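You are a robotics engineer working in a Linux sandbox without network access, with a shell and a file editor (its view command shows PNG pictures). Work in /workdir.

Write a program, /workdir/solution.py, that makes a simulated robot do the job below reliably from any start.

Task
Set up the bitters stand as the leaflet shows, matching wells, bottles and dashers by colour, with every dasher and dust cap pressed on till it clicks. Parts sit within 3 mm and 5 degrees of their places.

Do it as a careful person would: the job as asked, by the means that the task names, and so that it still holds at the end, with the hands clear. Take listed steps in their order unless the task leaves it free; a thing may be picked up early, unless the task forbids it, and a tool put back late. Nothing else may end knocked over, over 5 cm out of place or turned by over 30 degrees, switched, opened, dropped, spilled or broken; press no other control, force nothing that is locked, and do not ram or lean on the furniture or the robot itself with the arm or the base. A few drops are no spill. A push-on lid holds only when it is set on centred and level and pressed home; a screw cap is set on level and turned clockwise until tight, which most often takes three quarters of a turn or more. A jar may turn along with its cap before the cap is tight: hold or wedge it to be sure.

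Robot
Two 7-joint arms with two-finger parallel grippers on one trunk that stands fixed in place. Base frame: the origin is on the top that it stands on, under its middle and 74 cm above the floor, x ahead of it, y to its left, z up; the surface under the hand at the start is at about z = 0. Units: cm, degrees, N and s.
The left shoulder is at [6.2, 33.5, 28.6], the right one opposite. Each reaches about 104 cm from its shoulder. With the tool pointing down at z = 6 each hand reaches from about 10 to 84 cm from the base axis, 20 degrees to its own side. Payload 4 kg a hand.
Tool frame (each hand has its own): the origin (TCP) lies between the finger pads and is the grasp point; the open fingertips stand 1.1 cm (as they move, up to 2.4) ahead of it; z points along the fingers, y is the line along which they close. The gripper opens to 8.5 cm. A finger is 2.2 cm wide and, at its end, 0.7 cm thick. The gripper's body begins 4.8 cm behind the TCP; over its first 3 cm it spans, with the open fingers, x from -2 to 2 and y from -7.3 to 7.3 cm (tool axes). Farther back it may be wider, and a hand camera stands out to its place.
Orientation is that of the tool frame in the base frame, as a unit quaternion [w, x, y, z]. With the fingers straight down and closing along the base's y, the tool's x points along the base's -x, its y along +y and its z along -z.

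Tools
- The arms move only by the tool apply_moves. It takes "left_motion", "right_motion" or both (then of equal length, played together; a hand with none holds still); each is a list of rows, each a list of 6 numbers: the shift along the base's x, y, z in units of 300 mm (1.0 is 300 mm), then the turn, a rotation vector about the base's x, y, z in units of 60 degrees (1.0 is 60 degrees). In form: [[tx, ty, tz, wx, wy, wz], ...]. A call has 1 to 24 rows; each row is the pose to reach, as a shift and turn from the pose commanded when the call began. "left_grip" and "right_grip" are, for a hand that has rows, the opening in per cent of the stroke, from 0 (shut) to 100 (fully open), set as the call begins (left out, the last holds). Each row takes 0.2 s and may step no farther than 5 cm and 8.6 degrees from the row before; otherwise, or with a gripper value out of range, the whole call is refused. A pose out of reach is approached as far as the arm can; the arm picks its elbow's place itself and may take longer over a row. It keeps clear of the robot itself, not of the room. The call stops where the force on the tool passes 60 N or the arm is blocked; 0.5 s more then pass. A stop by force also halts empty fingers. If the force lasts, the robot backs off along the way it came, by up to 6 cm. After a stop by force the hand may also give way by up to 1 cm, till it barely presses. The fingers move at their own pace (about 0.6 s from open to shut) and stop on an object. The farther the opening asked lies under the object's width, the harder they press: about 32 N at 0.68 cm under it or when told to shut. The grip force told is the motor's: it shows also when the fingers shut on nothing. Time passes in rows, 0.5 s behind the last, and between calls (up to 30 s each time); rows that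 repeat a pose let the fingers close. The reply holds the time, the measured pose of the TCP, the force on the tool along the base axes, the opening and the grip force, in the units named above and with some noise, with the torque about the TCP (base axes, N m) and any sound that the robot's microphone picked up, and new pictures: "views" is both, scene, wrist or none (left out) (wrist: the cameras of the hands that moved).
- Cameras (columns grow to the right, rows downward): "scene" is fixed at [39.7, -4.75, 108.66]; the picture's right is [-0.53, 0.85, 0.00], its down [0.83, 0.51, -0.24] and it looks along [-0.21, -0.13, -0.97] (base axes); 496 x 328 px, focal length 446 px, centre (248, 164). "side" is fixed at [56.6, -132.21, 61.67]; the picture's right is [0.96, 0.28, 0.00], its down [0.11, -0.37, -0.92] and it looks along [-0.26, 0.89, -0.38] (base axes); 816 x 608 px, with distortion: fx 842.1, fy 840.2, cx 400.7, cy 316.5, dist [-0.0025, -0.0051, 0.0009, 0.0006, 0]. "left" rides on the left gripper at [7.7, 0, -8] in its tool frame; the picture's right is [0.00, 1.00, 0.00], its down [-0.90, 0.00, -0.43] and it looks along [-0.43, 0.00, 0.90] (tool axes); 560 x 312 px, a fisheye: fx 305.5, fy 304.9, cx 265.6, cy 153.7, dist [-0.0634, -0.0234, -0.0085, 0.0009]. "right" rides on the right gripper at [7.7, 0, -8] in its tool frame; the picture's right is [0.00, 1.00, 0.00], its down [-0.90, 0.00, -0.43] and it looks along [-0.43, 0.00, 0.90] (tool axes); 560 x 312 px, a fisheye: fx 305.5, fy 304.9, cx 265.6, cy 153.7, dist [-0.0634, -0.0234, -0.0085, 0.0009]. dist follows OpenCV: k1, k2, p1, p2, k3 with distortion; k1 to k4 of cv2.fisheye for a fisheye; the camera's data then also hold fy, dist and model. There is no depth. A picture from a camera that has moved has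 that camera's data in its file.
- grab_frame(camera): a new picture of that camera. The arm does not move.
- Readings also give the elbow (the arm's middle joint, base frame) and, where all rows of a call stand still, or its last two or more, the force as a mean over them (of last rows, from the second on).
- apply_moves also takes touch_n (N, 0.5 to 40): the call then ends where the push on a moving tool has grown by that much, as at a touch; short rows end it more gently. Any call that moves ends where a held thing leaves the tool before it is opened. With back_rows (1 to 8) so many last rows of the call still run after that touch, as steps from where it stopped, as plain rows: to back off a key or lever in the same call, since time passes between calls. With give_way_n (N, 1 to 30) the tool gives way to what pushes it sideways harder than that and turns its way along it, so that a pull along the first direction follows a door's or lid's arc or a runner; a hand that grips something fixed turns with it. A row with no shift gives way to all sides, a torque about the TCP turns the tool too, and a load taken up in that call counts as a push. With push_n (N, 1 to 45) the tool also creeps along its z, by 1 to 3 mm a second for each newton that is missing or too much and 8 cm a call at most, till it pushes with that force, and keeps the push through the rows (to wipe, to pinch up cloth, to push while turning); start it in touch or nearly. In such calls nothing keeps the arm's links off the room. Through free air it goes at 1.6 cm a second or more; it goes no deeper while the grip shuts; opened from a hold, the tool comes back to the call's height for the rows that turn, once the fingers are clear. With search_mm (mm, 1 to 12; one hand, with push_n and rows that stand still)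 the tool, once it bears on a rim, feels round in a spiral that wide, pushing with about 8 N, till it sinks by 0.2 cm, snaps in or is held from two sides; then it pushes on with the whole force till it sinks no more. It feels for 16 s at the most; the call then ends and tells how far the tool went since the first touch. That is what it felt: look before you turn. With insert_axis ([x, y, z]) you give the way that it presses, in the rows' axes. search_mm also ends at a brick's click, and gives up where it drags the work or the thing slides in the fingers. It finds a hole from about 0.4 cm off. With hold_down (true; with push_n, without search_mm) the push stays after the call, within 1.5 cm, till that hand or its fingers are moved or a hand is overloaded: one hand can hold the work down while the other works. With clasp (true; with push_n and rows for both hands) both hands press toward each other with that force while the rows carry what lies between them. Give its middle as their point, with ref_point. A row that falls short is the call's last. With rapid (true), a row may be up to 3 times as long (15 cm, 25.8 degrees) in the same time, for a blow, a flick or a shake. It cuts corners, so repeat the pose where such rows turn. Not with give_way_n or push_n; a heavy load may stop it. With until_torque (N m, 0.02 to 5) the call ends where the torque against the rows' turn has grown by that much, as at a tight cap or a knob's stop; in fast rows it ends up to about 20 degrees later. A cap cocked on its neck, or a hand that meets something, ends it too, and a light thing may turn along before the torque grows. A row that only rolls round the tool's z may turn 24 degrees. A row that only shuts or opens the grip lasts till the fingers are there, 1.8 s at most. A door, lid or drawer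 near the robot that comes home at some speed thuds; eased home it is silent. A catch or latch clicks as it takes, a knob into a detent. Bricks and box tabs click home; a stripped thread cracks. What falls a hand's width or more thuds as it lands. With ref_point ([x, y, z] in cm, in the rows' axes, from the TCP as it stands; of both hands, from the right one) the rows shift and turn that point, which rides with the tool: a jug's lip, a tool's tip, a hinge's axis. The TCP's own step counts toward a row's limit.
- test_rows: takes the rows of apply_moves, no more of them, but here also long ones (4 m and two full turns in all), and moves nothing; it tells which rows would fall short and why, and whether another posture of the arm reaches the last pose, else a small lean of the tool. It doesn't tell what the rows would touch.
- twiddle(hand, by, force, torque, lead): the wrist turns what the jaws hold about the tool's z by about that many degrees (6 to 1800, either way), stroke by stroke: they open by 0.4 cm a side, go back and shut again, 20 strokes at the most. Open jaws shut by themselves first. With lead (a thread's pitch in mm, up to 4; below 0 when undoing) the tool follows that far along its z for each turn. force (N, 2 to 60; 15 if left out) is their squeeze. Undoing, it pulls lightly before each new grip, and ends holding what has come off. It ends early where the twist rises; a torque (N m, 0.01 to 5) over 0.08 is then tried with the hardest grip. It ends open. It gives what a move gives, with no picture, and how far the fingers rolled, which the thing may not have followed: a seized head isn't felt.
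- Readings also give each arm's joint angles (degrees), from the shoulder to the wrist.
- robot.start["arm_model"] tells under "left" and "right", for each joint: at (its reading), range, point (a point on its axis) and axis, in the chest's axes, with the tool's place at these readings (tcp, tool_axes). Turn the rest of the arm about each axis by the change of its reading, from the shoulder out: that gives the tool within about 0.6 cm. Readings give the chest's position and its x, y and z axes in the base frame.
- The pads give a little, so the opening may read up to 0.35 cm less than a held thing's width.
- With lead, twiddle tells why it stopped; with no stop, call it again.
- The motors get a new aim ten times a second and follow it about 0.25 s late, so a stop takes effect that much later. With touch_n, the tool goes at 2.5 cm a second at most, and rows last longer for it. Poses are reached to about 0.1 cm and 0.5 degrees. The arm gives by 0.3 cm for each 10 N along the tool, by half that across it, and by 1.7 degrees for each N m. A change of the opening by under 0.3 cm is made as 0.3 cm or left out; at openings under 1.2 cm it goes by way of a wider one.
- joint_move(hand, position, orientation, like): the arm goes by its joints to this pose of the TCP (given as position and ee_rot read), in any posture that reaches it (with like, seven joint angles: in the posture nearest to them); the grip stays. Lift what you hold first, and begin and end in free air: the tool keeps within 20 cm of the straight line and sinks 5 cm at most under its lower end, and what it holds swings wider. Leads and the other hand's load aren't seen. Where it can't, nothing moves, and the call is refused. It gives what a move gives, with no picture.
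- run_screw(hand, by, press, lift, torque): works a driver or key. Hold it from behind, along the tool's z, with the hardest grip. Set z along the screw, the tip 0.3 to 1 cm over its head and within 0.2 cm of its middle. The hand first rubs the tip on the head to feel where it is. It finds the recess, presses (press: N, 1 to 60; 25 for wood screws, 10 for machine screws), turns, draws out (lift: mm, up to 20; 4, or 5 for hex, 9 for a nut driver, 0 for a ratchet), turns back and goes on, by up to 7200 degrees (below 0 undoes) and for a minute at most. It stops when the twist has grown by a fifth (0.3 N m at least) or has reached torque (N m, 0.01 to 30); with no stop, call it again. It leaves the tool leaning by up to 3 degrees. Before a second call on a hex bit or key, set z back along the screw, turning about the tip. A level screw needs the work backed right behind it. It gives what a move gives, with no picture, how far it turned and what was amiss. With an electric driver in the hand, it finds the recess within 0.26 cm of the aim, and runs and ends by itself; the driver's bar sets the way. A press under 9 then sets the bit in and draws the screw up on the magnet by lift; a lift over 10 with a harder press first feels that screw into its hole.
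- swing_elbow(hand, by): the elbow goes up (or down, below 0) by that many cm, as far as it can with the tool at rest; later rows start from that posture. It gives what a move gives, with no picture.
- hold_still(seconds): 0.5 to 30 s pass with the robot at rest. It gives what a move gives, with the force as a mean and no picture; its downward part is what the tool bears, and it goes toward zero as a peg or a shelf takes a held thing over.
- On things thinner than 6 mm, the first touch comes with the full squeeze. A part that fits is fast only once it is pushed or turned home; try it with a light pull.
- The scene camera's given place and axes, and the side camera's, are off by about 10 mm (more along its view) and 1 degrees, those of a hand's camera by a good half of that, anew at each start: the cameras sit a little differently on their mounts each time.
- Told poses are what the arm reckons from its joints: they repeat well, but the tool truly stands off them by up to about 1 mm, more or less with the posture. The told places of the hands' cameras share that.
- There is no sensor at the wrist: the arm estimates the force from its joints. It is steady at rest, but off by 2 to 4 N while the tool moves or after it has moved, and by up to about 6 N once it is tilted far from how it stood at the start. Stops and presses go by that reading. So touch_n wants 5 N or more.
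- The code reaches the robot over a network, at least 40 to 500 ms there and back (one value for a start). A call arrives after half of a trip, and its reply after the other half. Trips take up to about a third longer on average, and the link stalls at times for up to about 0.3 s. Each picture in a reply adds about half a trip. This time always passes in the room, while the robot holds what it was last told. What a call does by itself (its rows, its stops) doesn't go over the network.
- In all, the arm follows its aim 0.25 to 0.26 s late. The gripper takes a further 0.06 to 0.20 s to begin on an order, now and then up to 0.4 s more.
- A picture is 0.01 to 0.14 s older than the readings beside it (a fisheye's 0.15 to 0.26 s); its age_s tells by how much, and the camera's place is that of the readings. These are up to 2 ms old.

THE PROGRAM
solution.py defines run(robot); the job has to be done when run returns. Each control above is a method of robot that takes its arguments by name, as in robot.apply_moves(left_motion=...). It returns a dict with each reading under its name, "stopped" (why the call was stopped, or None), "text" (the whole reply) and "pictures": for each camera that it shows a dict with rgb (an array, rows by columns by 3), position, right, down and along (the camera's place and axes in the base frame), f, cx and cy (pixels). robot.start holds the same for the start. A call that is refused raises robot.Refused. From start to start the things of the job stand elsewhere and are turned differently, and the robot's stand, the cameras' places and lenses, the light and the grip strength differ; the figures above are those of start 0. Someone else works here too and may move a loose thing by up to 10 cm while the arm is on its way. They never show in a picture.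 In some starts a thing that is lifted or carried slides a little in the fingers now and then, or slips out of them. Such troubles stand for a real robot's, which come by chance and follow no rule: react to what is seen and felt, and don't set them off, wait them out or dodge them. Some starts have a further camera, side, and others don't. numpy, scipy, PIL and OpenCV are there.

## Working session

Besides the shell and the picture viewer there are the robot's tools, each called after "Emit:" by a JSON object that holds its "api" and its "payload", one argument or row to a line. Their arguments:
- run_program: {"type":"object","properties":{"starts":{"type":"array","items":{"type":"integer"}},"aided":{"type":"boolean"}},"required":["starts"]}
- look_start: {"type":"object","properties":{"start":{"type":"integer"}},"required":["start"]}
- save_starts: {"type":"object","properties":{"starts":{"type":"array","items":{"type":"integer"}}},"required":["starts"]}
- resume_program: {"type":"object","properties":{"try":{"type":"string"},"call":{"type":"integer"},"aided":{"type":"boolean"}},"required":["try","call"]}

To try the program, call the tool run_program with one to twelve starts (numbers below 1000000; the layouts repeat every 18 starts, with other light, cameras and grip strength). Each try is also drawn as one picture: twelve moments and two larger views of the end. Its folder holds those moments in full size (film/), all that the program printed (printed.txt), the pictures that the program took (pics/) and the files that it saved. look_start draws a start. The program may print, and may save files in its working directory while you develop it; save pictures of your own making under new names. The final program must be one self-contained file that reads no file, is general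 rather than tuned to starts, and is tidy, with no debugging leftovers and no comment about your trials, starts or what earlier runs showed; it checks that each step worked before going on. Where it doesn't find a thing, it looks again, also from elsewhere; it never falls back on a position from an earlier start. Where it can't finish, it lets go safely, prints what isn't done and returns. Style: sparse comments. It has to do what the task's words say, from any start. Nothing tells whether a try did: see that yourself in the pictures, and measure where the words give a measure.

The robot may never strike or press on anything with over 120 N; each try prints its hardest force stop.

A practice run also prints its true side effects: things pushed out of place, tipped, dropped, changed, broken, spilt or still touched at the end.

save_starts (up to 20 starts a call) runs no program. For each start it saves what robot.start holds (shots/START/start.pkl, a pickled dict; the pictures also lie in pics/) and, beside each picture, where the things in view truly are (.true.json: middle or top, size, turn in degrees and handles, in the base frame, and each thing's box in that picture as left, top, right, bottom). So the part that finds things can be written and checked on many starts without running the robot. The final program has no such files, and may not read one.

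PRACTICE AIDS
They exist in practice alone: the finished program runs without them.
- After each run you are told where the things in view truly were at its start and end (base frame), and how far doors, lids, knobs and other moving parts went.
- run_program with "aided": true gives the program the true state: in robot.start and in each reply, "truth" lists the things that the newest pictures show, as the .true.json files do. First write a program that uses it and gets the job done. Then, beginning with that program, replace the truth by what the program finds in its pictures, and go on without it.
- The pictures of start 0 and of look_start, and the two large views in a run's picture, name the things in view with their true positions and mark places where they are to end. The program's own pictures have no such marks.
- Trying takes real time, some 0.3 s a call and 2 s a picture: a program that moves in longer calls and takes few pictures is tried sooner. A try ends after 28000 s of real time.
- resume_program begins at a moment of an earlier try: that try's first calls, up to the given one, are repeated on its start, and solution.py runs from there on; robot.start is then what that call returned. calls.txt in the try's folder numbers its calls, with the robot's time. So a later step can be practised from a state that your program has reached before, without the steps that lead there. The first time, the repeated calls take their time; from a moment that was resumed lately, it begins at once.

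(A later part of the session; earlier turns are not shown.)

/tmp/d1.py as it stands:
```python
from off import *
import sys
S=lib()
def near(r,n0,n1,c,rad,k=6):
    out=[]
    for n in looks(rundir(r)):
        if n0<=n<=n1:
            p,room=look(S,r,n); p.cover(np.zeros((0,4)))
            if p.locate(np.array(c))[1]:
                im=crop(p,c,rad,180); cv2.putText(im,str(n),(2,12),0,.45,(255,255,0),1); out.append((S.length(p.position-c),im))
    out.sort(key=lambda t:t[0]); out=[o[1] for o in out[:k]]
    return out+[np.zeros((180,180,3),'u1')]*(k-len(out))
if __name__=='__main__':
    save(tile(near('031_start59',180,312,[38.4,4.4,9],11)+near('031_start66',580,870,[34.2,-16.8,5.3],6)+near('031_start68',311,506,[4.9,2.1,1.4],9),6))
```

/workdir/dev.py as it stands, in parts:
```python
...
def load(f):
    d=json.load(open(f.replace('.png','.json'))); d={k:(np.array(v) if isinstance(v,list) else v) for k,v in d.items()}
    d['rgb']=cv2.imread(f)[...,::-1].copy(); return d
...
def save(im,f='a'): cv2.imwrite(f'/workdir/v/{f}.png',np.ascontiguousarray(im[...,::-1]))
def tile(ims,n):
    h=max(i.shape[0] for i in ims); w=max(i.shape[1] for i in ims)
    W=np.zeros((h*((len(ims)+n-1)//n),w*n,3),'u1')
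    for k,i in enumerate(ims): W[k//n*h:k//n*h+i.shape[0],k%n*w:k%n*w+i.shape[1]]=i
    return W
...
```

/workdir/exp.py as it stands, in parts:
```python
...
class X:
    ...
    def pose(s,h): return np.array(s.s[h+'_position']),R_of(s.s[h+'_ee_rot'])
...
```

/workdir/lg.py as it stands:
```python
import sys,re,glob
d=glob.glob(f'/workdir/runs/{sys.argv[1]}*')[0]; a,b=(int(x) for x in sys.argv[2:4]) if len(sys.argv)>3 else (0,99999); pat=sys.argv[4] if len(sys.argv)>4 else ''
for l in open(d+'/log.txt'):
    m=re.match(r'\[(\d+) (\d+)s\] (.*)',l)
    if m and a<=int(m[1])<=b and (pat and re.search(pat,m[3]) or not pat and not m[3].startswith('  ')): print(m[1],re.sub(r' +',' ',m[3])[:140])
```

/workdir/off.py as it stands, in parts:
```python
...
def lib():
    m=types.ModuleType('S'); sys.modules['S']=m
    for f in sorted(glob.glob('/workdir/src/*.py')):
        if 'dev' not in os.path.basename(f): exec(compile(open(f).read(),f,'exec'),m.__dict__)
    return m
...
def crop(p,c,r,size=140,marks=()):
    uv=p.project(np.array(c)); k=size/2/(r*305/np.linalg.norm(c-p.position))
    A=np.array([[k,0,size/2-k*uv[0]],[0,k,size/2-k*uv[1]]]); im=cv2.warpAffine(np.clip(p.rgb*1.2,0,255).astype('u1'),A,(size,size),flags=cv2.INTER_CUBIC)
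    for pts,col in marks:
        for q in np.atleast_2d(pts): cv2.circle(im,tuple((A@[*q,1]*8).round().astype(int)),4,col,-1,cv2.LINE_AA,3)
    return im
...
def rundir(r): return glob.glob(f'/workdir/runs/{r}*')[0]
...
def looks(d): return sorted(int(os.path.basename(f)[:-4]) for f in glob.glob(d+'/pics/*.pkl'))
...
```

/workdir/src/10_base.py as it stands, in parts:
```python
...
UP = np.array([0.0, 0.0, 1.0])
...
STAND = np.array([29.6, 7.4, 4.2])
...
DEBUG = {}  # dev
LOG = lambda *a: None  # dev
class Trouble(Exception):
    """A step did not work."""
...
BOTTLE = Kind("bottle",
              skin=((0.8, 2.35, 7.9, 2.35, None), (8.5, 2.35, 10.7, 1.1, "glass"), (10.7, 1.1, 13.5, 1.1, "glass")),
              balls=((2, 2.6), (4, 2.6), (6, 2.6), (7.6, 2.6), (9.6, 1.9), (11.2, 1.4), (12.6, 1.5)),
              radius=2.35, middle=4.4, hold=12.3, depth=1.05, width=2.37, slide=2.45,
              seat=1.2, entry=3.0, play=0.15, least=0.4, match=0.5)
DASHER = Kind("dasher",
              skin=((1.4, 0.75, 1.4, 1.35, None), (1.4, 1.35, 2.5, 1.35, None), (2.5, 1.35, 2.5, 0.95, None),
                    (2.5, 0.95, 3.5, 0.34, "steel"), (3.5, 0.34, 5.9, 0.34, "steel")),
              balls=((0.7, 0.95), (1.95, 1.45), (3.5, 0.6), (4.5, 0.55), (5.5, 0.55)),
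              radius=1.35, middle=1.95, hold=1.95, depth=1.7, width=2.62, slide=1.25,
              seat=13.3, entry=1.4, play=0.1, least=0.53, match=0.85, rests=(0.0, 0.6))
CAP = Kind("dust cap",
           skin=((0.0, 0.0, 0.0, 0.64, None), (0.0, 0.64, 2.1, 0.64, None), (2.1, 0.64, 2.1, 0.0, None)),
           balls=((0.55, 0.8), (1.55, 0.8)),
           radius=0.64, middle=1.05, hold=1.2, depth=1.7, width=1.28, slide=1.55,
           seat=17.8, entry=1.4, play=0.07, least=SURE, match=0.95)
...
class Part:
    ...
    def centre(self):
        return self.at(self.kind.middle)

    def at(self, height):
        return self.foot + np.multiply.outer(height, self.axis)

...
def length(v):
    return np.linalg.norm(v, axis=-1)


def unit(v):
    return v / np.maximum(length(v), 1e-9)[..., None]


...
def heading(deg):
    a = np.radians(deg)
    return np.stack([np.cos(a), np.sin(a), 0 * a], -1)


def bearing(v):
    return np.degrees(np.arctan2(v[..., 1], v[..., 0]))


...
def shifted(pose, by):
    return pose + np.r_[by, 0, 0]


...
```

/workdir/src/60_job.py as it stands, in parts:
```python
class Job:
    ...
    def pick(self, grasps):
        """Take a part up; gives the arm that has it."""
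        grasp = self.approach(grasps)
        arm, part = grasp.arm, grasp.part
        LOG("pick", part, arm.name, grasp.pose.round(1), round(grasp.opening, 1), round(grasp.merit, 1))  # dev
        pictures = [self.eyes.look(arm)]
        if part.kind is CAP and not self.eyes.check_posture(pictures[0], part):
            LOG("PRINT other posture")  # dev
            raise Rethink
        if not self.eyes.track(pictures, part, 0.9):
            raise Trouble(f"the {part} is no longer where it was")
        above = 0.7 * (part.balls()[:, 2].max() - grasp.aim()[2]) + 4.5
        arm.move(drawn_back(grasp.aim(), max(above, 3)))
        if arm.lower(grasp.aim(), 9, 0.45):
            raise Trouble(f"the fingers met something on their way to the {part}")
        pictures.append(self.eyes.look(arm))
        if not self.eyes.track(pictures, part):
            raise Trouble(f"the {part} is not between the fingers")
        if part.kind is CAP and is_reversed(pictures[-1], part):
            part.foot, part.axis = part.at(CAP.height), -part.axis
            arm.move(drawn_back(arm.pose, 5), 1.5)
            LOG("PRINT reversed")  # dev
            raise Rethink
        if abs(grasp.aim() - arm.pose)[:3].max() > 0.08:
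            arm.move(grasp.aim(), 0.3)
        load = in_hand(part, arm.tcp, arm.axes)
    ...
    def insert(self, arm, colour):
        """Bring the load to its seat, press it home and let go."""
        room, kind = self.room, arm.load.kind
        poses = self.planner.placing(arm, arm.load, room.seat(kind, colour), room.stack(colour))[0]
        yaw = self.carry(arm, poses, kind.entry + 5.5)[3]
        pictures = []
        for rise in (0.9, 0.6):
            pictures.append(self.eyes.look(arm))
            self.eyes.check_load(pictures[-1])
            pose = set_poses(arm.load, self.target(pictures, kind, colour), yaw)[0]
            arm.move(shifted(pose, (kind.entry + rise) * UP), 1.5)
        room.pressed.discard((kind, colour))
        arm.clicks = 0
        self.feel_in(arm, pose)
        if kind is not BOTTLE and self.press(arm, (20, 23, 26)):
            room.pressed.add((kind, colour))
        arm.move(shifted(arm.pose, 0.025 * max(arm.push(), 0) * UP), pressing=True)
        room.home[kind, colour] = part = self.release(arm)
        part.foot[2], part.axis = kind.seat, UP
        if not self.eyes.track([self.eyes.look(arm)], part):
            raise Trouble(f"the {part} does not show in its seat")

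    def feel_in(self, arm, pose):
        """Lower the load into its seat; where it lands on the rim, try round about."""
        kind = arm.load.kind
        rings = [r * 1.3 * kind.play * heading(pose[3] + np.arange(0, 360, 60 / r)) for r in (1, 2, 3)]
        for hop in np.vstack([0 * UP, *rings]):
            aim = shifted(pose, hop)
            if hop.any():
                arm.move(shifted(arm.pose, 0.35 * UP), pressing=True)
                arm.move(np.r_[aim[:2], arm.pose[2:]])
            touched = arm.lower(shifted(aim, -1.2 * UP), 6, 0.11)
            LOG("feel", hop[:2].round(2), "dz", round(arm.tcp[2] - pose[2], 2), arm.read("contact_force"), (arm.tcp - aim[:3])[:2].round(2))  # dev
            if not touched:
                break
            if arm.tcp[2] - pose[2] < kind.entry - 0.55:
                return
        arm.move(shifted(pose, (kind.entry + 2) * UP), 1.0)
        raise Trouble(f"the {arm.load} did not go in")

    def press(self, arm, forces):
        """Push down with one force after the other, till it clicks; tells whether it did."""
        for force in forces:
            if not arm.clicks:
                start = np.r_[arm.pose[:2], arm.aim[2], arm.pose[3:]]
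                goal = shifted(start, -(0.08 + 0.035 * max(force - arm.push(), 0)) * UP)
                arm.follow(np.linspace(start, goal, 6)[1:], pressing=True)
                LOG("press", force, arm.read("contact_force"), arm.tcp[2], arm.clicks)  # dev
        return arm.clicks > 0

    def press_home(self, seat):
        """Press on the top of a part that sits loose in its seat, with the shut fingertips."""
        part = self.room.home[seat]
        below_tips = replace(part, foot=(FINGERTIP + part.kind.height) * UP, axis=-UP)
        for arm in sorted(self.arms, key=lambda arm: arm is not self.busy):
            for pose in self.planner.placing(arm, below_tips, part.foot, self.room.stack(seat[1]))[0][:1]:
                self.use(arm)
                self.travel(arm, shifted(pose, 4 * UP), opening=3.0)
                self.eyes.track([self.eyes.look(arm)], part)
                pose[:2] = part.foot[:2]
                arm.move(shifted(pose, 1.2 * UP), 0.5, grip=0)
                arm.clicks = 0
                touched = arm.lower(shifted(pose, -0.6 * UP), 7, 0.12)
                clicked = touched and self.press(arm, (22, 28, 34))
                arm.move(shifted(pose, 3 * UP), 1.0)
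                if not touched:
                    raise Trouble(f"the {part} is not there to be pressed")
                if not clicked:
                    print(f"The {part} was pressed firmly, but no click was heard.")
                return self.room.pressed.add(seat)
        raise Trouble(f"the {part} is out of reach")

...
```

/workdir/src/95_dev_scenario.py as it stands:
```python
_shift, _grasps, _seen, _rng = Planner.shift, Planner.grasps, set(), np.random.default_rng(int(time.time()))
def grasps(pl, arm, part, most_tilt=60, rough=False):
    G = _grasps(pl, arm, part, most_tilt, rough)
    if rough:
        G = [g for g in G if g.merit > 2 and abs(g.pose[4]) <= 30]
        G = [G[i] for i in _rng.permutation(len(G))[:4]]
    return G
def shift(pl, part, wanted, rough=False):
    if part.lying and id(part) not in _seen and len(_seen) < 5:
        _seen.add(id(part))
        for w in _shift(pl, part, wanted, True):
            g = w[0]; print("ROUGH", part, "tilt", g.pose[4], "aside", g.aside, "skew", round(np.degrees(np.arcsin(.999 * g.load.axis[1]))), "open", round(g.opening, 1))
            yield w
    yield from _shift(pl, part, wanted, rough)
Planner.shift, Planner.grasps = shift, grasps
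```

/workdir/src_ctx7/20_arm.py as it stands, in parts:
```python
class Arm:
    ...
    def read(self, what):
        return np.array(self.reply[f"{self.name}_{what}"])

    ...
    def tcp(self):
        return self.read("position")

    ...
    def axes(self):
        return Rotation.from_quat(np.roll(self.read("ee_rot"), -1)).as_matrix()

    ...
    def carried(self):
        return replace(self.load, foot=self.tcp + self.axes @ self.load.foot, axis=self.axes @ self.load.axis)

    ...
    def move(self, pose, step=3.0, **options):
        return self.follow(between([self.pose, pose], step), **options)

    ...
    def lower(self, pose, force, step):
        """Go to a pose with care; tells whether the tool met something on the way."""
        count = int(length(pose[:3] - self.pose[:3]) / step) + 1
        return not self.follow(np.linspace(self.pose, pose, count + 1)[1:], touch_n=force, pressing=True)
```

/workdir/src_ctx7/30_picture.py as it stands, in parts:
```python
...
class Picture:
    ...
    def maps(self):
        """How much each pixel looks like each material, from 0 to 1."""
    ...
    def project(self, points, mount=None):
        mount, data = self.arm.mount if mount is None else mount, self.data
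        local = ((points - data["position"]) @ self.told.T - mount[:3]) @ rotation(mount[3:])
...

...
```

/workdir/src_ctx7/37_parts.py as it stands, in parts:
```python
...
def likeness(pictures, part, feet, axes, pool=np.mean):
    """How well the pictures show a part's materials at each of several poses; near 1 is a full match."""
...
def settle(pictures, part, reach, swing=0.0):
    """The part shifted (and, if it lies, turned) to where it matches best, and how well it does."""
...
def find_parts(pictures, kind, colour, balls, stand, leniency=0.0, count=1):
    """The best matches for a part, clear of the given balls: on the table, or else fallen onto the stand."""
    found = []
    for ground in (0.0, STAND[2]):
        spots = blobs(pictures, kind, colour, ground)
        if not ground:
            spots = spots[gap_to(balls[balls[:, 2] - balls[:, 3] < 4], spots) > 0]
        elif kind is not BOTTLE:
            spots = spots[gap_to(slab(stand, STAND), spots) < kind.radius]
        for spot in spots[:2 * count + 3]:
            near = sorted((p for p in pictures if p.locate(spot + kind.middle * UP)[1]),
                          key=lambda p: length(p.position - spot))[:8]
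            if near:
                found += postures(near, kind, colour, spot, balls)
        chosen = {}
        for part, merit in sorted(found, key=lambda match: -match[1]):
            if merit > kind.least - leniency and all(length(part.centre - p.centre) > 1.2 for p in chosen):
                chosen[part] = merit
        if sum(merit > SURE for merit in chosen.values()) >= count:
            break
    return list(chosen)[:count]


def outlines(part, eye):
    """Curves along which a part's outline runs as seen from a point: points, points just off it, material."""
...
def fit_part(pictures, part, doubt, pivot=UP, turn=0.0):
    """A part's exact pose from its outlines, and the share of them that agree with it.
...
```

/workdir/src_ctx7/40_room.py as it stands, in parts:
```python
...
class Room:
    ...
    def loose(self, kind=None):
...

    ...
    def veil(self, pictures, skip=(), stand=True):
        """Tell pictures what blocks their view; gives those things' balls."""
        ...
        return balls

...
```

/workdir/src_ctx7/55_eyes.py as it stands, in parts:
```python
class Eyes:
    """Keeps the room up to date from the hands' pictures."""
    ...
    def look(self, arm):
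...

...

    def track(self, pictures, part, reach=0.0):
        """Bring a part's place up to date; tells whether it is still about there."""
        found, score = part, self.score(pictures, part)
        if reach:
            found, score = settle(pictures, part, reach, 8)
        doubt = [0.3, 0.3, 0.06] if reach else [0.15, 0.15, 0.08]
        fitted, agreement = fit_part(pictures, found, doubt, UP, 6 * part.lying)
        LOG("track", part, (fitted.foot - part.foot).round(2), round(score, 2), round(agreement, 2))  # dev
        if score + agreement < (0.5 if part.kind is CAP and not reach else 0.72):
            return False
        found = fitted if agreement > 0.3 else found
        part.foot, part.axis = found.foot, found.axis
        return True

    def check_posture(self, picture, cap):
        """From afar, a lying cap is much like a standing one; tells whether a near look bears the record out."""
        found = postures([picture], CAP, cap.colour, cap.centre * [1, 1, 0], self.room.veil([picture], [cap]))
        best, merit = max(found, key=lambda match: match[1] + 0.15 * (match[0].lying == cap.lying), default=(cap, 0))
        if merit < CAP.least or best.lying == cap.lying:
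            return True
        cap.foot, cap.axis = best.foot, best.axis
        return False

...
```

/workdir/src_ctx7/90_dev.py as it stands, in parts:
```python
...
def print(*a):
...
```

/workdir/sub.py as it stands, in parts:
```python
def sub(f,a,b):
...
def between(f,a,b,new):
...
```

```bash
cd /workdir && rm src/95_dev_scenario.py; ./py lg.py 039_start100 268 380 | grep -v "check\|block" | head -60;  grep "check yellow" runs/039_start100/log.txt | tail -4; cat > /tmp/f1.py <<'E'
import sys; sys.path.insert(0,'/tmp')
from d1 import *
r='039_start100'; ims=[]
for n in looks(rundir(r)):
    if 270<n<330:
        p,room=look(S,r,n); im=crop(p,[45,6.8,15.5],5,200); cv2.putText(im,str(n),(2,12),0,.45,(255,255,0),1); ims.append(im)
save(tile(ims[:10]+near(r,600,1020,[45.2,7,16],5,5),5))
E
./py /tmp/f1.py
```

```text
268 load [-0.05 0.03 -0.04] 0.0 0.94 2.67
268 track green bottle [0.02 0.01 0.05] 0.53 0.79
270 feel [0. 0.] dz 1.41 [-0.5 -0.3 3.1] [ 0.09 -0.02]
274 feel [-0.09 -0.09] dz 0.13 [-0.6 -1.2 2.7] [ 0.02 -0.04]
275 press 20 [-2.2 -0.5 15.6] 17.0 0
276 apply_moves heard: snap
276 press 23 [-3.2 0. 20.5] 16.94 1
280 track green dasher [-0.07 0.11 -0.02] 0.8 0.91
286 pick yellow dasher left [ 64.2 -8.3 3.6 270. -15. ] 4.8 10.3
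287 track yellow dasher [-0.02 -0.74 0. ] 0.72 0.64
290 track yellow dasher [-0.06 0.02 -0.03] 0.61 0.44
291 grip 2.67 31.5 [ 0.57 -0.09 3.63]
297 load [ 0.12 -0. 0.65] 0.0 0.55 2.67
297 track yellow bottle [0.03 0.06 0.05] 0.41 0.68
299 load [-0.03 -0.01 -0.03] 0.0 0.5 2.67
299 track yellow bottle [0.02 0.07 0.09] 0.45 0.73
301 feel [0. 0.] dz 0.71 [-1. 0.8 2.5] [ 0.06 -0.03]
302 press 20 [-2.8 2.3 15. ] 18.31 0
303 press 23 [-3.2 3. 20. ] 18.29 0
304 press 26 [-3.6 3.5 25.1] 18.28 0
308 track yellow dasher [-0.08 -0.06 0.03] 0.81 0.51
311 track yellow dasher [-0.07 0.02 0. ] 0.63 0.49
314 press 22 [-1.1 1.3 14. ] 23.02 0
315 press 28 [-1.3 1.6 24. ] 23.0 0
316 press 34 [-1. 1. 30.7] 23.02 0
317 PRINT The yellow dasher was pressed firmly, but no click was heard.
317 PRINT ROUGH purple dasher tilt -30.0 aside 0.6 skew 0 open 4.8
317 shift purple dasher [ 43. -18. 0.] 105.0
330 pick purple dasher right [ 43.2 -14. 2.8 92.5 -30. ] 4.8 6.1
331 track purple dasher [-0.03 -0.01 0. ] 0.67 0.83
334 track purple dasher [ 0.01 -0.01 0.01] 0.23 0.42
334 PRINT Setback: the purple dasher is not between the fingers.
367 fit_stand [ 41.27 7.21 351.85] 791 0.95
367 stock 11 
[977 1930s] check yellow bottle 0.51 0.51
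[977 1930s] check yellow dasher 0.05 0.42
[1014 2000s] check yellow bottle 0.48 0.54
[1014 2000s] check yellow dasher 0.06 0.4
```

View /workdir/v/a.png

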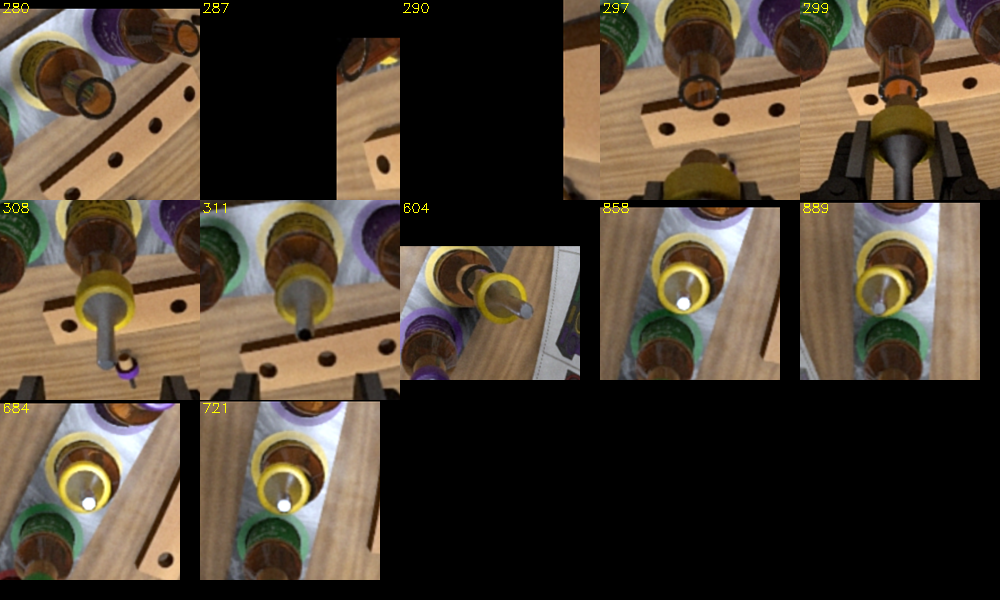

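```bash
cd /workdir && grep -l "press 22" runs/*/log.txt | tr '\n' ' '; cat > /tmp/f9.py <<'E'
from off import *
S=lib(); r='039_start100'; ims=[]
for n in (287,290):
    p,room=look(S,r,n); part=[q for q in room.parts if q.kind is S.DASHER and q.colour=='yellow'][0]; room.veil([p],[part]); c=np.array([64.2,-8.8,2.5])
    true=S.replace(part,foot=np.array([64.2,-8.77,0])); print(part.foot)
    ims.append(crop(p,c,4,230))
    keep=p.rgb; 
    for m in ('yellow','steel'):
        p.rgb=np.dstack([p.maps[m].astype('f4')*200]*3); ims.append(crop(p,c,4,230))
    p.rgb=keep
    st,sc=S.settle([p],part,.9,8); print('settle',st.foot,sc,'true',S.likeness([p],true,true.foot[None],true.axis[None]))
    for q in (st,true):
        f,ag=S.fit_part([p],q,[.3,.3,.06]); print(f.foot,ag)
        _,pts,pix,nor=S.DEBUG['fit'][0][0]; ims.append(crop(p,c,4,230,[(pix,(0,255,255)),(p.project(pts+f.foot-q.foot),(255,0,0))]))
save(tile(ims,5))
E
./py /tmp/f9.py
```

```text
runs/028_start38/log.txt runs/028_start43/log.txt runs/031_start55/log.txt runs/031_start57/log.txt runs/031_start62/log.txt runs/031_start66/log.txt runs/039_start100/log.txt [64.23 -8.71  0.01]
settle [64.2  -9.13  0.01] 0.7179729300775334 true [0.64]
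[64.21 -9.45  0.02] 0.6415094339622641
[64.21 -8.83 -0.  ] 0.8113207547169812
[64.21 -9.45  0.02]
settle [64.16 -8.8   0.02] 0.7027181256593366 true [0.67]
[64.19 -8.85  0.  ] 0.8301886792452831
[64.19 -8.87 -0.01] 0.8301886792452831
```

View /workdir/v/a.png

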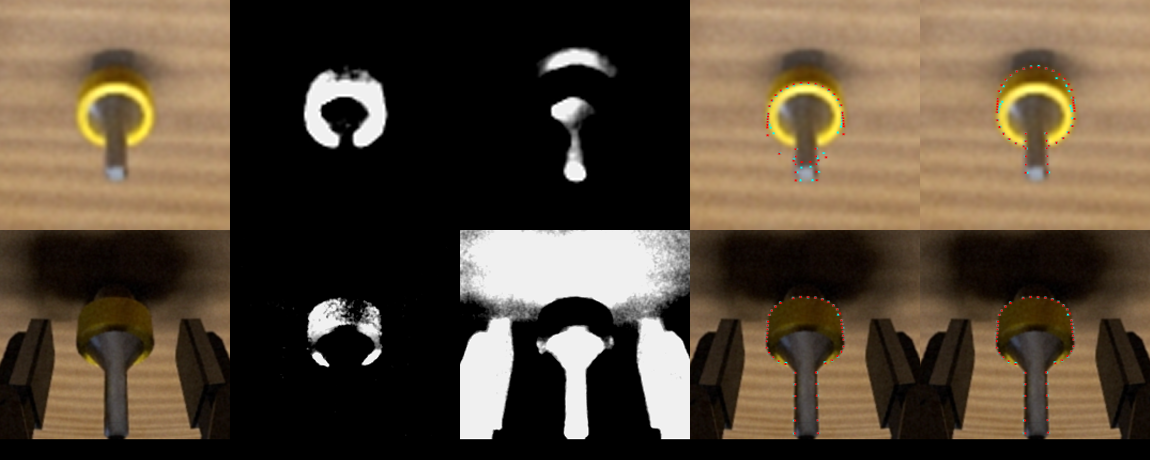

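```bash
cd /workdir && cat > /tmp/g1.py <<'E'
import glob,re,numpy as np,collections
D=collections.defaultdict(list); TR=collections.defaultdict(list)
for d in sorted(glob.glob('/workdir/runs/0[23]*')):
    if int(d[-20:].split('runs/')[-1][:3])<28: continue
    try: L=open(d+'/log.txt').read().splitlines()
    except: continue
    kind=None; last=None; k=0
    for i,l in enumerate(L):
        m=re.search(r'\] pick (\w+) (bottle|dasher|dust cap)',l)
        if m: kind=m[2]; name=m[1]+' '+m[2]; k=0
        m=re.search(r'\] track (\w+) (bottle|dasher|dust cap) \[(.*?)\] (\S+) (\S+)',l)
        if m and k<2 and kind:
            TR[kind,k].append((np.hypot(*np.array(m[3].split(),float)[:2]),float(m[5]),d[-11:],l.split()[0],name)); k+=1
        m=re.search(r'feel .* dz (\S+)',l)
        if m:
            nxt=' '.join(L[i+1:i+6]); 
            if 'feel' in L[i+1]: D[kind,'rim'].append(float(m[1]))
            else: D[kind,'click' if 'snap' in nxt else 'in' if kind=='bottle' else 'noclick'].append(float(m[1]))
            if kind!='bottle' and 'feel' not in L[i+1] and 'snap' not in nxt: print(d[-11:],*[x[:75] for x in L[i:i+4]],sep='\n   ')
for k,v in sorted(D.items()): print(k,len(v),np.percentile(v,[0,1,5,50,95,99,100]).round(2))
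for k,v in sorted(TR.items()):
    print(k,len(v),'shift',np.percentile([a[0] for a in v],[50,95,99]).round(2),'agree',np.percentile([a[1] for a in v],[1,5,50]).round(2),[(round(float(a[0]),2),)+a[1:] for a in sorted(v,reverse=True)[:3]])
E
./py /tmp/g1.py
```

```text
39_start100
   [301 575s] feel [0. 0.] dz 0.71 [-1.   0.8  2.5] [ 0.06 -0.03]
   [302 578s] press 20 [-2.8  2.3 15. ] 18.31 0
   [303 580s] press 23 [-3.2  3.  20. ] 18.29 0
   [304 582s] press 26 [-3.6  3.5 25.1] 18.28 0
('bottle', 'in') 206 [-0.15 -0.08 -0.03  0.05  0.19  0.26  0.47]
('dasher', 'click') 145 [-0.03  0.03  0.06  0.14  0.22  0.4   0.62]
('dasher', 'noclick') 1 [0.71 0.71 0.71 0.71 0.71 0.71 0.71]
('dasher', 'rim') 89 [1.18 1.19 1.23 1.37 1.45 1.46 1.46]
('dust cap', 'click') 136 [-0.15 -0.07 -0.05  0.03  0.12  0.17  0.2 ]
('bottle', 0) 304 shift [0.1  0.39 1.11] agree [0.17 0.56 0.71] [(2.19, 0.74, '034_start56', '[443', 'yellow bottle'), (1.53, 0.74, '034_start65', '[439', 'yellow bottle'), (1.15, 0.08, '034_start56', '[358', 'yellow bottle')]
('bottle', 1) 300 shift [0.03 0.09 0.13] agree [0.46 0.54 0.65] [(0.4, 0.48, '037_start74', '[244', 'red bottle'), (0.22, 0.68, '034_start61', '[373', 'green bottle'), (0.14, 0.64, '036_start61', '[397', 'red bottle')]
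('dasher', 0) 247 shift [0.11 0.71 1.08] agree [0.39 0.52 0.75] [(1.44, 0.74, '39_start102', '[397', 'red dasher'), (1.15, 0.87, '39_start102', '[366', 'green dasher'), (1.08, 0.72, '039_start98', '[377', 'yellow dasher')]
('dasher', 1) 247 shift [0.04 0.24 0.29] agree [0.3  0.39 0.72] [(0.47, 0.6, '037_start89', '[404', 'green dasher'), (0.33, 0.79, '028_start43', '[887', 'yellow dasher'), (0.29, 0.73, '031_start62', '[402', 'red dasher')]
('dust cap', 0) 183 shift [0.06 0.43 0.89] agree [0.46 0.88 0.98] [(1.42, 0.98, '028_start53', '[534', 'black dust cap'), (1.03, 0.98, '037_start74', '[752', 'black dust cap'), (0.86, 0.98, '029_start48', '[147', 'black dust cap')]
('dust cap', 1) 183 shift [0.03 0.09 0.15] agree [0.34 0.59 0.85] [(0.16, 0.19, '037_start74', '[580', 'black dust cap'), (0.16, 0.63, '037_start74', '[981', 'black dust cap'), (0.15, 0.91, '030_start65', '[471', 'black dust cap')]
```

```bash
cd /workdir && cat > /tmp/p5.py <<'E'
import sys; sys.path.insert(0,'/workdir')
from sub import *
f='src/55_eyes.py'
between(f,'    def track(self','    def check_posture','''    def track(self, pictures, part, reach=0.0):
        """Bring a part's place up to date; tells whether it is still about there."""
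        guesses = [(part, self.score(pictures, part))] + ([settle(pictures, part, reach, 8)] if reach else [])
        doubt = [0.3, 0.3, 0.06] if reach else [0.15, 0.15, 0.08]
        fits = [(guess, score, *fit_part(pictures, guess, doubt, UP, 6 * part.lying)) for guess, score in guesses]
        guess, score, fitted, agreement = max(fits, key=lambda fit: fit[1] + 3 * fit[3])
        LOG("track", part, (fitted.foot - part.foot).round(2), round(score, 2), round(agreement, 2))  # dev
        if score + agreement < (0.5 if part.kind is CAP and not reach else 0.72):
            return False
        found = fitted if agreement > 0.3 else guess
        part.foot, part.axis = found.foot, found.axis
        return True

''')
f='src/60_job.py'
sub(f,'''        if not self.eyes.track(pictures, part):
            raise Trouble(f"the {part} is not between''','''        if not self.eyes.track(pictures, part, 0.9):
            raise Trouble(f"the {part} is not between''')
between(f,'        self.feel_in(arm, pose)\n','        arm.move(shifted(arm.pose, 0.025','''        short = self.feel_in(arm, pose)
        if kind is not BOTTLE and short < 0.85 and self.press(arm, (20, 23, 26)):
            room.pressed.add((kind, colour))
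        elif short > (kind.entry - 0.55 if kind is BOTTLE else 0.4):
            arm.move(shifted(pose, (kind.entry + 2) * UP), 1.0)
            raise Trouble(f"the {arm.load} did not go in")
''')
between(f,'    def feel_in','    def press(','''    def feel_in(self, arm, pose):
        """Lower the load into its seat, trying round about where it lands on the rim; tells how far short it stays."""
        kind = arm.load.kind
        rings = [r * 1.3 * kind.play * heading(pose[3] + np.arange(0, 360, 60 / r)) for r in (1, 2, 3)]
        for hop in np.vstack([0 * UP, *rings]):
            aim = shifted(pose, hop)
            if hop.any():
                arm.move(shifted(arm.pose, 0.35 * UP), pressing=True)
                arm.move(np.r_[aim[:2], arm.pose[2:]])
            touched = arm.lower(shifted(aim, -1.2 * UP), 6, 0.11)
            LOG("feel", hop[:2].round(2), "dz", round(arm.tcp[2] - pose[2], 2), arm.read("contact_force"), (arm.tcp - aim[:3])[:2].round(2))  # dev
            if not touched:
                break
            if arm.tcp[2] - pose[2] < kind.entry - 0.55:
                return arm.tcp[2] - pose[2]
        return np.inf

''')
sub(f,'''                touched = arm.lower(shifted(pose, -0.6 * UP), 7, 0.12)
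                clicked = touched and self.press(arm, (22, 28, 34))
                arm.move(shifted(pose, 3 * UP), 1.0)
                if not touched:
                    raise Trouble(f"the {part} is not there to be pressed")
''','''                seated = arm.lower(shifted(pose, -0.6 * UP), 7, 0.12) and arm.tcp[2] < pose[2] + 0.9
                clicked = seated and self.press(arm, (22, 28, 34))
                arm.move(shifted(pose, 3 * UP), 1.0)
                if not seated:
                    raise Trouble(f"the {part} is not in its seat")
''')
sub(f,'arm.move(shifted(pose, 1.2 * UP), 0.5, grip=0)','arm.move(shifted(pose, 2.0 * UP), 0.5, grip=0)')
f='src/37_parts.py'
sub(f,'''on the table, or else fallen onto the stand."""
    found = []
    for ground in (0.0, STAND[2]):
''','''on the table, else on the stand or a bottle."""
    found = []
    for ground in (0.0, STAND[2], DASHER.seat + DASHER.entry)[:2 + (kind is DASHER)]:
''')
E
python3 /tmp/p5.py; cat > /tmp/g2.py <<'E'
# replay the two looks of each pick with the present track()
from off import *
import re
S=lib(); M=[]; S.LOG=lambda *a: M.append(a)
for r in sys.argv[1:]:
    L=open(rundir(r)+'/log.txt').read().splitlines(); out=[]; cnt=0
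    for i,l in enumerate(L):
        m=re.search(r'\] pick (\w+) (bottle|dasher|dust cap) \w+ \[(.*?)\]',l)
        if not m: continue
        T=[x for x in L[i+1:i+12] if '] track' in x or 'PRINT' in x or '] pick' in x][:2]
        if len(T)<2 or not all('] track' in t for t in T): continue
        ns=[int(t.split()[0][1:]) for t in T]; sh=[np.array(re.search(r'\[([^\[]*)\] \S+ \S+$',t)[1].split(),float) for t in T]
        p1,room=look(S,r,ns[0]); p2,_=look(S,r,ns[1]); tcp=np.array(m[3].split(),float)[:3]
        part=min((q for q in room.loose() if q.kind.name==m[2] and q.colour==m[1]),key=lambda q:S.length(q.centre[:2]-tcp[:2]))
        old=part.foot+sh[0]+sh[1]; e=S.Eyes(None,room); M.clear(); ok=e.track([p1],part,.9) and e.track([p1,p2],part,.9); cnt+=1
        d=S.length((part.foot-old)[:2]); ld=next((x for x in L[i+1:i+16] if '] load' in x or 'Setback' in x),'')
        if d>.1 or not ok: out.append(f"\n   {ns} {part} ok={ok} new-old {(part.foot-old).round(2)} old {T[1].split(']')[-1]} new {M[-1][3]:.2f} {M[-1][4]:.2f} | {ld.split('s] ')[-1][:45]}")
    print(r,cnt,*out,flush=True)
E
(./py /tmp/g2.py 039_start100 039_start89 039_start93 037_start73 037_start74 037_start75 030_start54 030_start57 > /tmp/o1 & ./py /tmp/g2.py 039_start97 039_start98 039_start102 037_start77 037_start80 037_start87 037_start88 034_start56 034_start61 > /tmp/o2; wait); cat /tmp/o1 /tmp/o2
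```

```text
039_start100 14 
   [287, 290] yellow dasher ok=True new-old [0.04 0.63 0.05] old  0.61 0.44 new 0.68 0.73 | load [ 0.12 -0.    0.65] 0.0 0.55 2.67 
   [331, 334] purple dasher ok=False new-old [-0.01  0.01 -0.01] old  0.23 0.42 new 0.25 0.42 | PRINT Setback: the purple dasher is not betwe 
   [477, 480] purple dasher ok=True new-old [-0.2   0.33  0.01] old  0.41 0.49 new 0.47 0.72 | load [ 0.04 -0.02  0.42] 0.0 0.18 2.79 
   [526, 529] purple dasher ok=True new-old [-0.24  0.38  0.06] old  0.41 0.31 new 0.49 0.30 | load [-0.05 -0.06 -0.05] 0.0 0.34 2.85
039_start89 20 
   [394, 397] green dasher ok=True new-old [ 0.06 -0.58 -0.01] old  0.22 0.32 new 0.28 0.66 | PRINT Setback: the green dasher is not betwee 
   [433, 436] green dasher ok=True new-old [-0.37 -0.18  0.07] old  0.43 0.37 new 0.37 0.72 | load [ 0.04 -0.02  0.01] 0.0 0.34 2.88 
   [468, 471] purple dasher ok=True new-old [ 0.03 -0.48  0.01] old  0.39 0.46 new 0.47 0.58 | load [ 0.04 -0.1   0.05] 0.0 0.2 2.81 
   [629, 632] green dasher ok=True new-old [-0.14 -0.    0.02] old  0.68 0.59 new 0.71 0.60 | load [ 0.02 -0.11  0.03] 0.0 0.6 2.71
039_start93 21 
   [373, 376] yellow dasher ok=True new-old [ 0.88 -0.59  0.01] old  0.37 0.3 new 0.56 0.43 | PRINT Setback: the yellow dasher is not betwe 
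   [478, 481] yellow dasher ok=True new-old [ 0.19 -0.06  0.01] old  0.67 0.59 new 0.71 0.63 | load [ 0.02 -0.05  0.02] 0.0 0.22 3.08 
   [499, 502] yellow dasher ok=True new-old [ 0.26 -0.06  0.01] old  0.56 0.26 new 0.64 0.25 | PRINT Setback: the fingers did not close on t 
   [542, 545] yellow dasher ok=True new-old [ 0.16 -0.07  0.  ] old  0.55 0.54 new 0.69 0.56 | PRINT Setback: the yellow dasher slipped out 
037_start73 12
037_start74 28 
   [241, 244] red bottle ok=True new-old [-0.42  0.22 -0.17] old  0.59 0.48 new 0.57 0.54 | load [-0.02  0.03  0.04] -0.0 0.43 4.64 
   [577, 580] black dust cap ok=False new-old [ 0.11 -0.49 -0.01] old  0.12 0.19 new 0.28 0.33 | PRINT Setback: the black dust cap is not betw
037_start75 16 
   [189, 192] yellow bottle ok=True new-old [ 0.09 -0.18 -0.05] old  0.54 0.49 new 0.55 0.53 | load [-0.    0.05  0.04] 0.0 0.65 2.36 
   [420, 423] purple dasher ok=True new-old [ 0.19 -0.08 -0.01] old  0.69 0.66 new 0.71 0.72 | load [-0.02  0.06 -0.03] 0.0 0.46 2.76
030_start54 12
030_start57 0
039_start97 18 
   [271, 274] green dasher ok=True new-old [ 0.33  0.15 -0.03] old  0.54 0.44 new 0.75 0.77 | load [0.17 0.01 0.11] -0.0 0.8 2.65 
   [408, 411] yellow dasher ok=True new-old [ 0.21 -0.16 -0.01] old  0.59 0.56 new 0.64 0.58 | load [-0.03 -0.06 -0.  ] 0.0 0.57 2.73
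039_start98 18 
   [456, 459] yellow dasher ok=True new-old [ 0.11 -0.04 -0.  ] old  0.7 0.61 new 0.72 0.66 | load [-0.01 -0.08  0.03] 0.0 0.54 2.67
039_start102 19 
   [335, 338] red dasher ok=True new-old [ 0.1   0.11 -0.05] old  0.53 0.3 new 0.59 0.34 | load [-0.04 -0.03 -0.  ] 0.0 0.41 2.84 
   [420, 424] green dasher ok=True new-old [ 0.02 -0.17 -0.02] old  0.41 0.58 new 0.47 0.56 | load [0.01 0.06 0.01] 0.0 0.46 2.68
037_start77 12
037_start80 13 
   [300, 303] yellow dasher ok=True new-old [ 0.1   0.08 -0.01] old  0.56 0.65 new 0.61 0.71 | load [ 0.12 -0.02  0.13] 0.0 0.79 2.64
037_start87 12
037_start88 12
034_start56 9
034_start61 16 
   [439, 442] red bottle ok=True new-old [0.41 0.04 0.02] old  0.73 0.68 new 0.77 0.72 | load [-0.14 -0.02 -0.09] 0.0 0.5 4.61
```

```bash
cd /workdir && ./py lg.py 039_start93 195 210 | cut -c1-90; ./py lg.py 039_start93 478 551 | grep -v "check\|block\|fit_stand"| cut -c1-110; ./py lg.py 039_start97 420 441 | cut -c1-110;  ./py lg.py 039_start98 300 310 | cut -c1-110; cat > /tmp/f1.py <<'E'
from off import *
S=lib(); ims=[]
for r,ns in (('039_start93',(209,499,502,542,545)),('039_start97',[n for n in looks(rundir('039_start97')) if 420<n<441][:3]),('039_start98',[n for n in looks(rundir('039_start98')) if 296<n<310][:2])):
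  for n in ns:
    p,room=look(S,r,n); q=[q for q in room.parts if q.colour=='yellow' and q.kind is (S.BOTTLE if n==209 else S.DASHER)]
    q=q[0] if q else p.arm.carried()
    im=crop(p,q.at(q.kind.height/2),q.kind.height*.75,210,[(p.project(c[0]),(255,0,0)) for c in S.outlines(q,p.position)]); cv2.putText(im,str(n),(2,12),0,.45,(255,255,0),1); ims.append(im)
save(tile(ims,5))
E
./py /tmp/f1.py
```

```text
200 load [-0.05 -0.06 0.04] 0.0 0.38 2.4
200 fit_stand [ 32.07 -3.23 272.22] 46 0.96
202 load [-0.01 -0.03 -0.12] 0.0 0.61 2.4
202 fit_stand [ 32.07 -3.23 272.26] 89 0.99
205 feel [0. 0.] dz 0.12 [0.4 0.3 1.8] [-0.01 -0.04]
209 track yellow bottle [ 0.04 -0.01 -0. ] 0.19 0.45
209 PRINT Setback: the yellow bottle does not show in its seat.
478 track yellow dasher [-0.23 0.23 -0.01] 0.78 0.66
481 track yellow dasher [ 0.17 -0.05 -0.01] 0.67 0.59
482 grip 3.08 32.0 [-0.97 1.09 1.99]
488 load [ 0.02 -0.05 0.02] 0.0 0.22 3.08
491 set down -0.05745119753541639 1.6
494 shift yellow dasher [18. -3. 0.] 255.0
498 pick yellow dasher left [ 18.1 -3. 3. 224.8 0. ] 4.8 6.7
499 track yellow dasher [ 0.18 0.26 -0. ] 0.66 0.25
502 track yellow dasher [ 0.05 -0.12 -0.01] 0.56 0.26
503 grip 2.88 31.7 [-1.94 -0.03 1.69]
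504 PRINT Setback: the fingers did not close on the yellow dasher.
536 stock 12 
536 shift yellow dasher [16. 13. 0.] None
541 pick yellow dasher right [ 18.7 -1.4 2.7 254.1 -45. ] 4.8 5.1
542 track yellow dasher [-0.23 0.13 -0.01] 0.72 0.68
545 track yellow dasher [-0.01 0. 0.05] 0.55 0.54
546 grip 2.76 32.4 [-1.32 0. 3.17]
550 apply_moves heard: thud stopped in row 6 (right hand): the held thing left the tool; the commanded pose is
550 PRINT Setback: the yellow dasher slipped out of the fingers.
422 set down -0.020243445094067614 2.4
425 shift yellow dasher [ 47. -44. 0.] None
430 pick yellow dasher right [ 9.2 -14.1 2.8 255.1 -30. ] 4.8 4.5
431 track yellow dasher [-0.26 0.13 -0.02] 0.66 0.72
434 track yellow dasher [ 0.16 -0.06 0.01] 0.5 0.69
435 grip 2.73 37.7 [-1.64 0.2 2.69]
440 apply_moves heard: thud stopped in row 12 (right hand): the held thing left the tool; the commanded pose i
440 PRINT Setback: the yellow dasher slipped out of the fingers.
300 pick yellow dasher left [ 28. -45.1 2.9 92.2 30. ] 5.4 5.5
301 track yellow dasher [-0.02 -0.21 -0.01] 0.88 0.7
304 track yellow dasher [-0.02 0.13 0.06] 0.81 0.53
306 grip 2.8 37.1 [-2.15 0.46 0.47]
309 apply_moves heard: thud stopped in row 9 (left hand): the held thing left the tool; the commanded pose is 
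309 PRINT Setback: the yellow dasher slipped out of the fingers.
```

View /workdir/v/a.png

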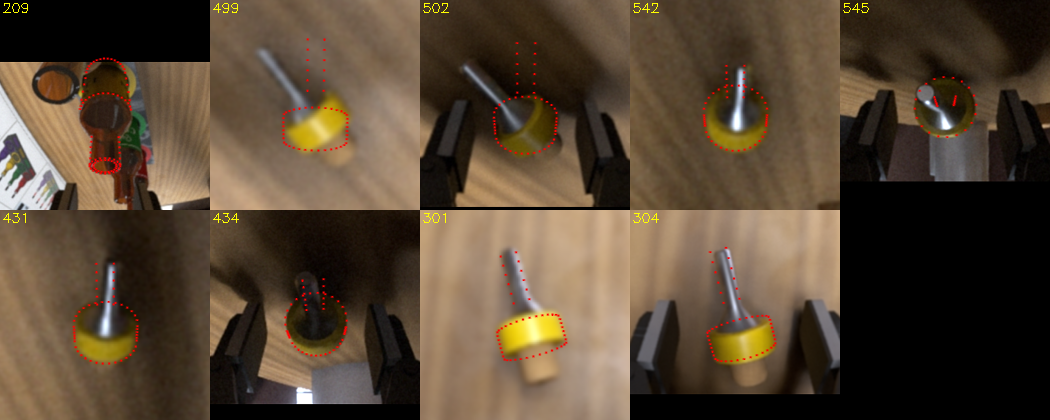

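```bash
cd /workdir && cat > /tmp/g3.py <<'E'
from off import *
import re
S=lib(); M=[]; S.LOG=lambda *a: M.append(a)
def picks(r):
    L=open(rundir(r)+'/log.txt').read().splitlines()
    for i,l in enumerate(L):
        m=re.search(r'\] pick (\w+) (dasher) \w+ \[(.*?)\]',l)
        if not m: continue
        T=[x for x in L[i+1:i+12] if '] track' in x or 'PRINT' in x or '] pick' in x][:2]
        if len(T)<2 or not all('] track' in t for t in T): continue
        ns=[int(t.split()[0][1:]) for t in T]; g=next((x for x in L[i+1:i+8] if '] grip' in x),'] grip 0').split('grip')[1].split()[0]
        p1,room=look(S,r,ns[0]); part=[q for q in room.loose() if q.kind is S.DASHER and q.colour==m[1]][0]
        yield ns,p1,look(S,r,ns[1])[0],room,part,np.array(m[3].split(),float),float(g)
if __name__=='__main__':
  ims=[]
  for r in sys.argv[2:]:
    for ns,p1,p2,room,part,pose,g in picks(r):
        if not part.lying: continue
        e=S.Eyes(None,room); b0=S.bearing(part.axis); w=lambda a:(a+180)%360-180
        hand=(S.bearing(p2.axes[:,1])-b0+45)%90-45
        out=[]
        for P in ([p1],[p1,p2]):
            ok=e.track(P,part,.9); out.append(f'{w(S.bearing(part.axis)-b0):5.1f} {M[-1][4]:.2f}{"" if ok else "!"}')
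        print(r[-11:],ns[0],f'tilt {pose[4]:4.0f} along {S.unit(p2.position-part.centre)@part.axis:5.2f} hand {hand:5.1f} grip {g}',*out)
        if abs(pose[4])>=30 and len(ims)<int(sys.argv[1]):
            for p,pts,pix,nor in S.DEBUG['fit'][0]:
                im=crop(p,part.at(3),3.6,170,[(p.project(c[0]),(255,0,0)) for c in S.outlines(part,p.position)]); cv2.putText(im,str(ns[0]),(2,12),0,.45,(255,255,0),1); ims.append(im)
  if ims: save(tile(ims,6))
E
./py /tmp/g3.py 24 039_start93 039_start97 037_start75 037_start80 037_start89 030_start61 030_start64 029_start39 029_start48
```

```text
039_start93 347 tilt   15 along  0.36 hand -28.7 grip 2.88   1.1 0.94   1.0 0.77
039_start93 373 tilt  -30 along -0.44 hand -43.3 grip 0.0   0.4 0.47  19.4 0.43
039_start93 421 tilt    0 along -0.09 hand  13.7 grip 5.88  -1.1 0.68  -0.9 0.64
039_start93 450 tilt   15 along -0.01 hand -14.1 grip 5.88   0.8 0.91   0.6 0.75
039_start93 478 tilt  -15 along  0.61 hand -38.8 grip 3.08  -8.8 0.66   1.5 0.63
039_start93 499 tilt    0 along  0.62 hand  -1.5 grip 2.88  -1.3 0.25   9.9 0.25
039_start93 542 tilt  -45 along  0.99 hand -11.0 grip 2.76 -10.8 0.68  -5.6 0.56
039_start93 589 tilt  -15 along  0.81 hand   2.9 grip 2.68   4.5 0.77   3.8 0.73
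039_start93 611 tilt  -45 along  0.99 hand  -1.1 grip 2.64  -1.9 0.64  -0.1 0.65
039_start97 303 tilt   30 along  0.14 hand  13.8 grip 2.83  -1.0 0.77  -0.5 0.70
039_start97 329 tilt   15 along  0.45 hand   0.9 grip 2.81 -14.1 0.89 -13.6 0.68
039_start97 352 tilt   15 along -0.47 hand -30.1 grip 2.83 -15.0 0.94 -15.2 0.75
039_start97 379 tilt   15 along  0.40 hand -16.0 grip 2.83  14.0 0.96  14.4 0.72
039_start97 408 tilt  -30 along  0.93 hand  26.3 grip 2.73  11.3 0.58  24.5 0.58
039_start97 431 tilt  -30 along  0.92 hand  -8.5 grip 2.73  -3.4 0.74  -3.9 0.71
037_start75 335 tilt  -45 along  0.99 hand  -2.3 grip 2.64  -2.2 0.68   0.0 0.65
037_start75 392 tilt    0 along -0.65 hand  -0.2 grip 2.64  -0.2 0.70  -0.8 0.56
037_start75 420 tilt  -45 along  0.98 hand  -7.6 grip 2.76   1.6 0.83  -2.1 0.72
037_start80 300 tilt  -30 along  0.93 hand   3.3 grip 2.68  -0.3 0.74   0.6 0.71
037_start89 401 tilt    0 along -0.61 hand   0.8 grip 2.65   0.5 0.83   0.4 0.63
037_start89 431 tilt    0 along -0.62 hand   0.1 grip 2.81  -0.2 0.79  -0.1 0.75
037_start89 461 tilt   45 along  0.09 hand   1.4 grip 2.65   1.5 0.75   0.4 0.82
037_start89 526 tilt  -45 along  0.99 hand  -7.5 grip 2.65  -7.5 0.83  -8.3 0.79
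030_start61 304 tilt  -45 along -0.98 hand   2.8 grip 0.0   2.4 0.72   2.4 0.40!
030_start61 355 tilt  -30 along -0.91 hand   1.1 grip 2.69   0.9 0.79   0.7 0.68
030_start61 379 tilt  -45 along  0.98 hand  -6.9 grip 2.75  -6.8 0.64  -1.1 0.69
030_start64 322 tilt  -30 along  0.93 hand   0.1 grip 2.67   0.1 0.83  -0.1 0.83
```

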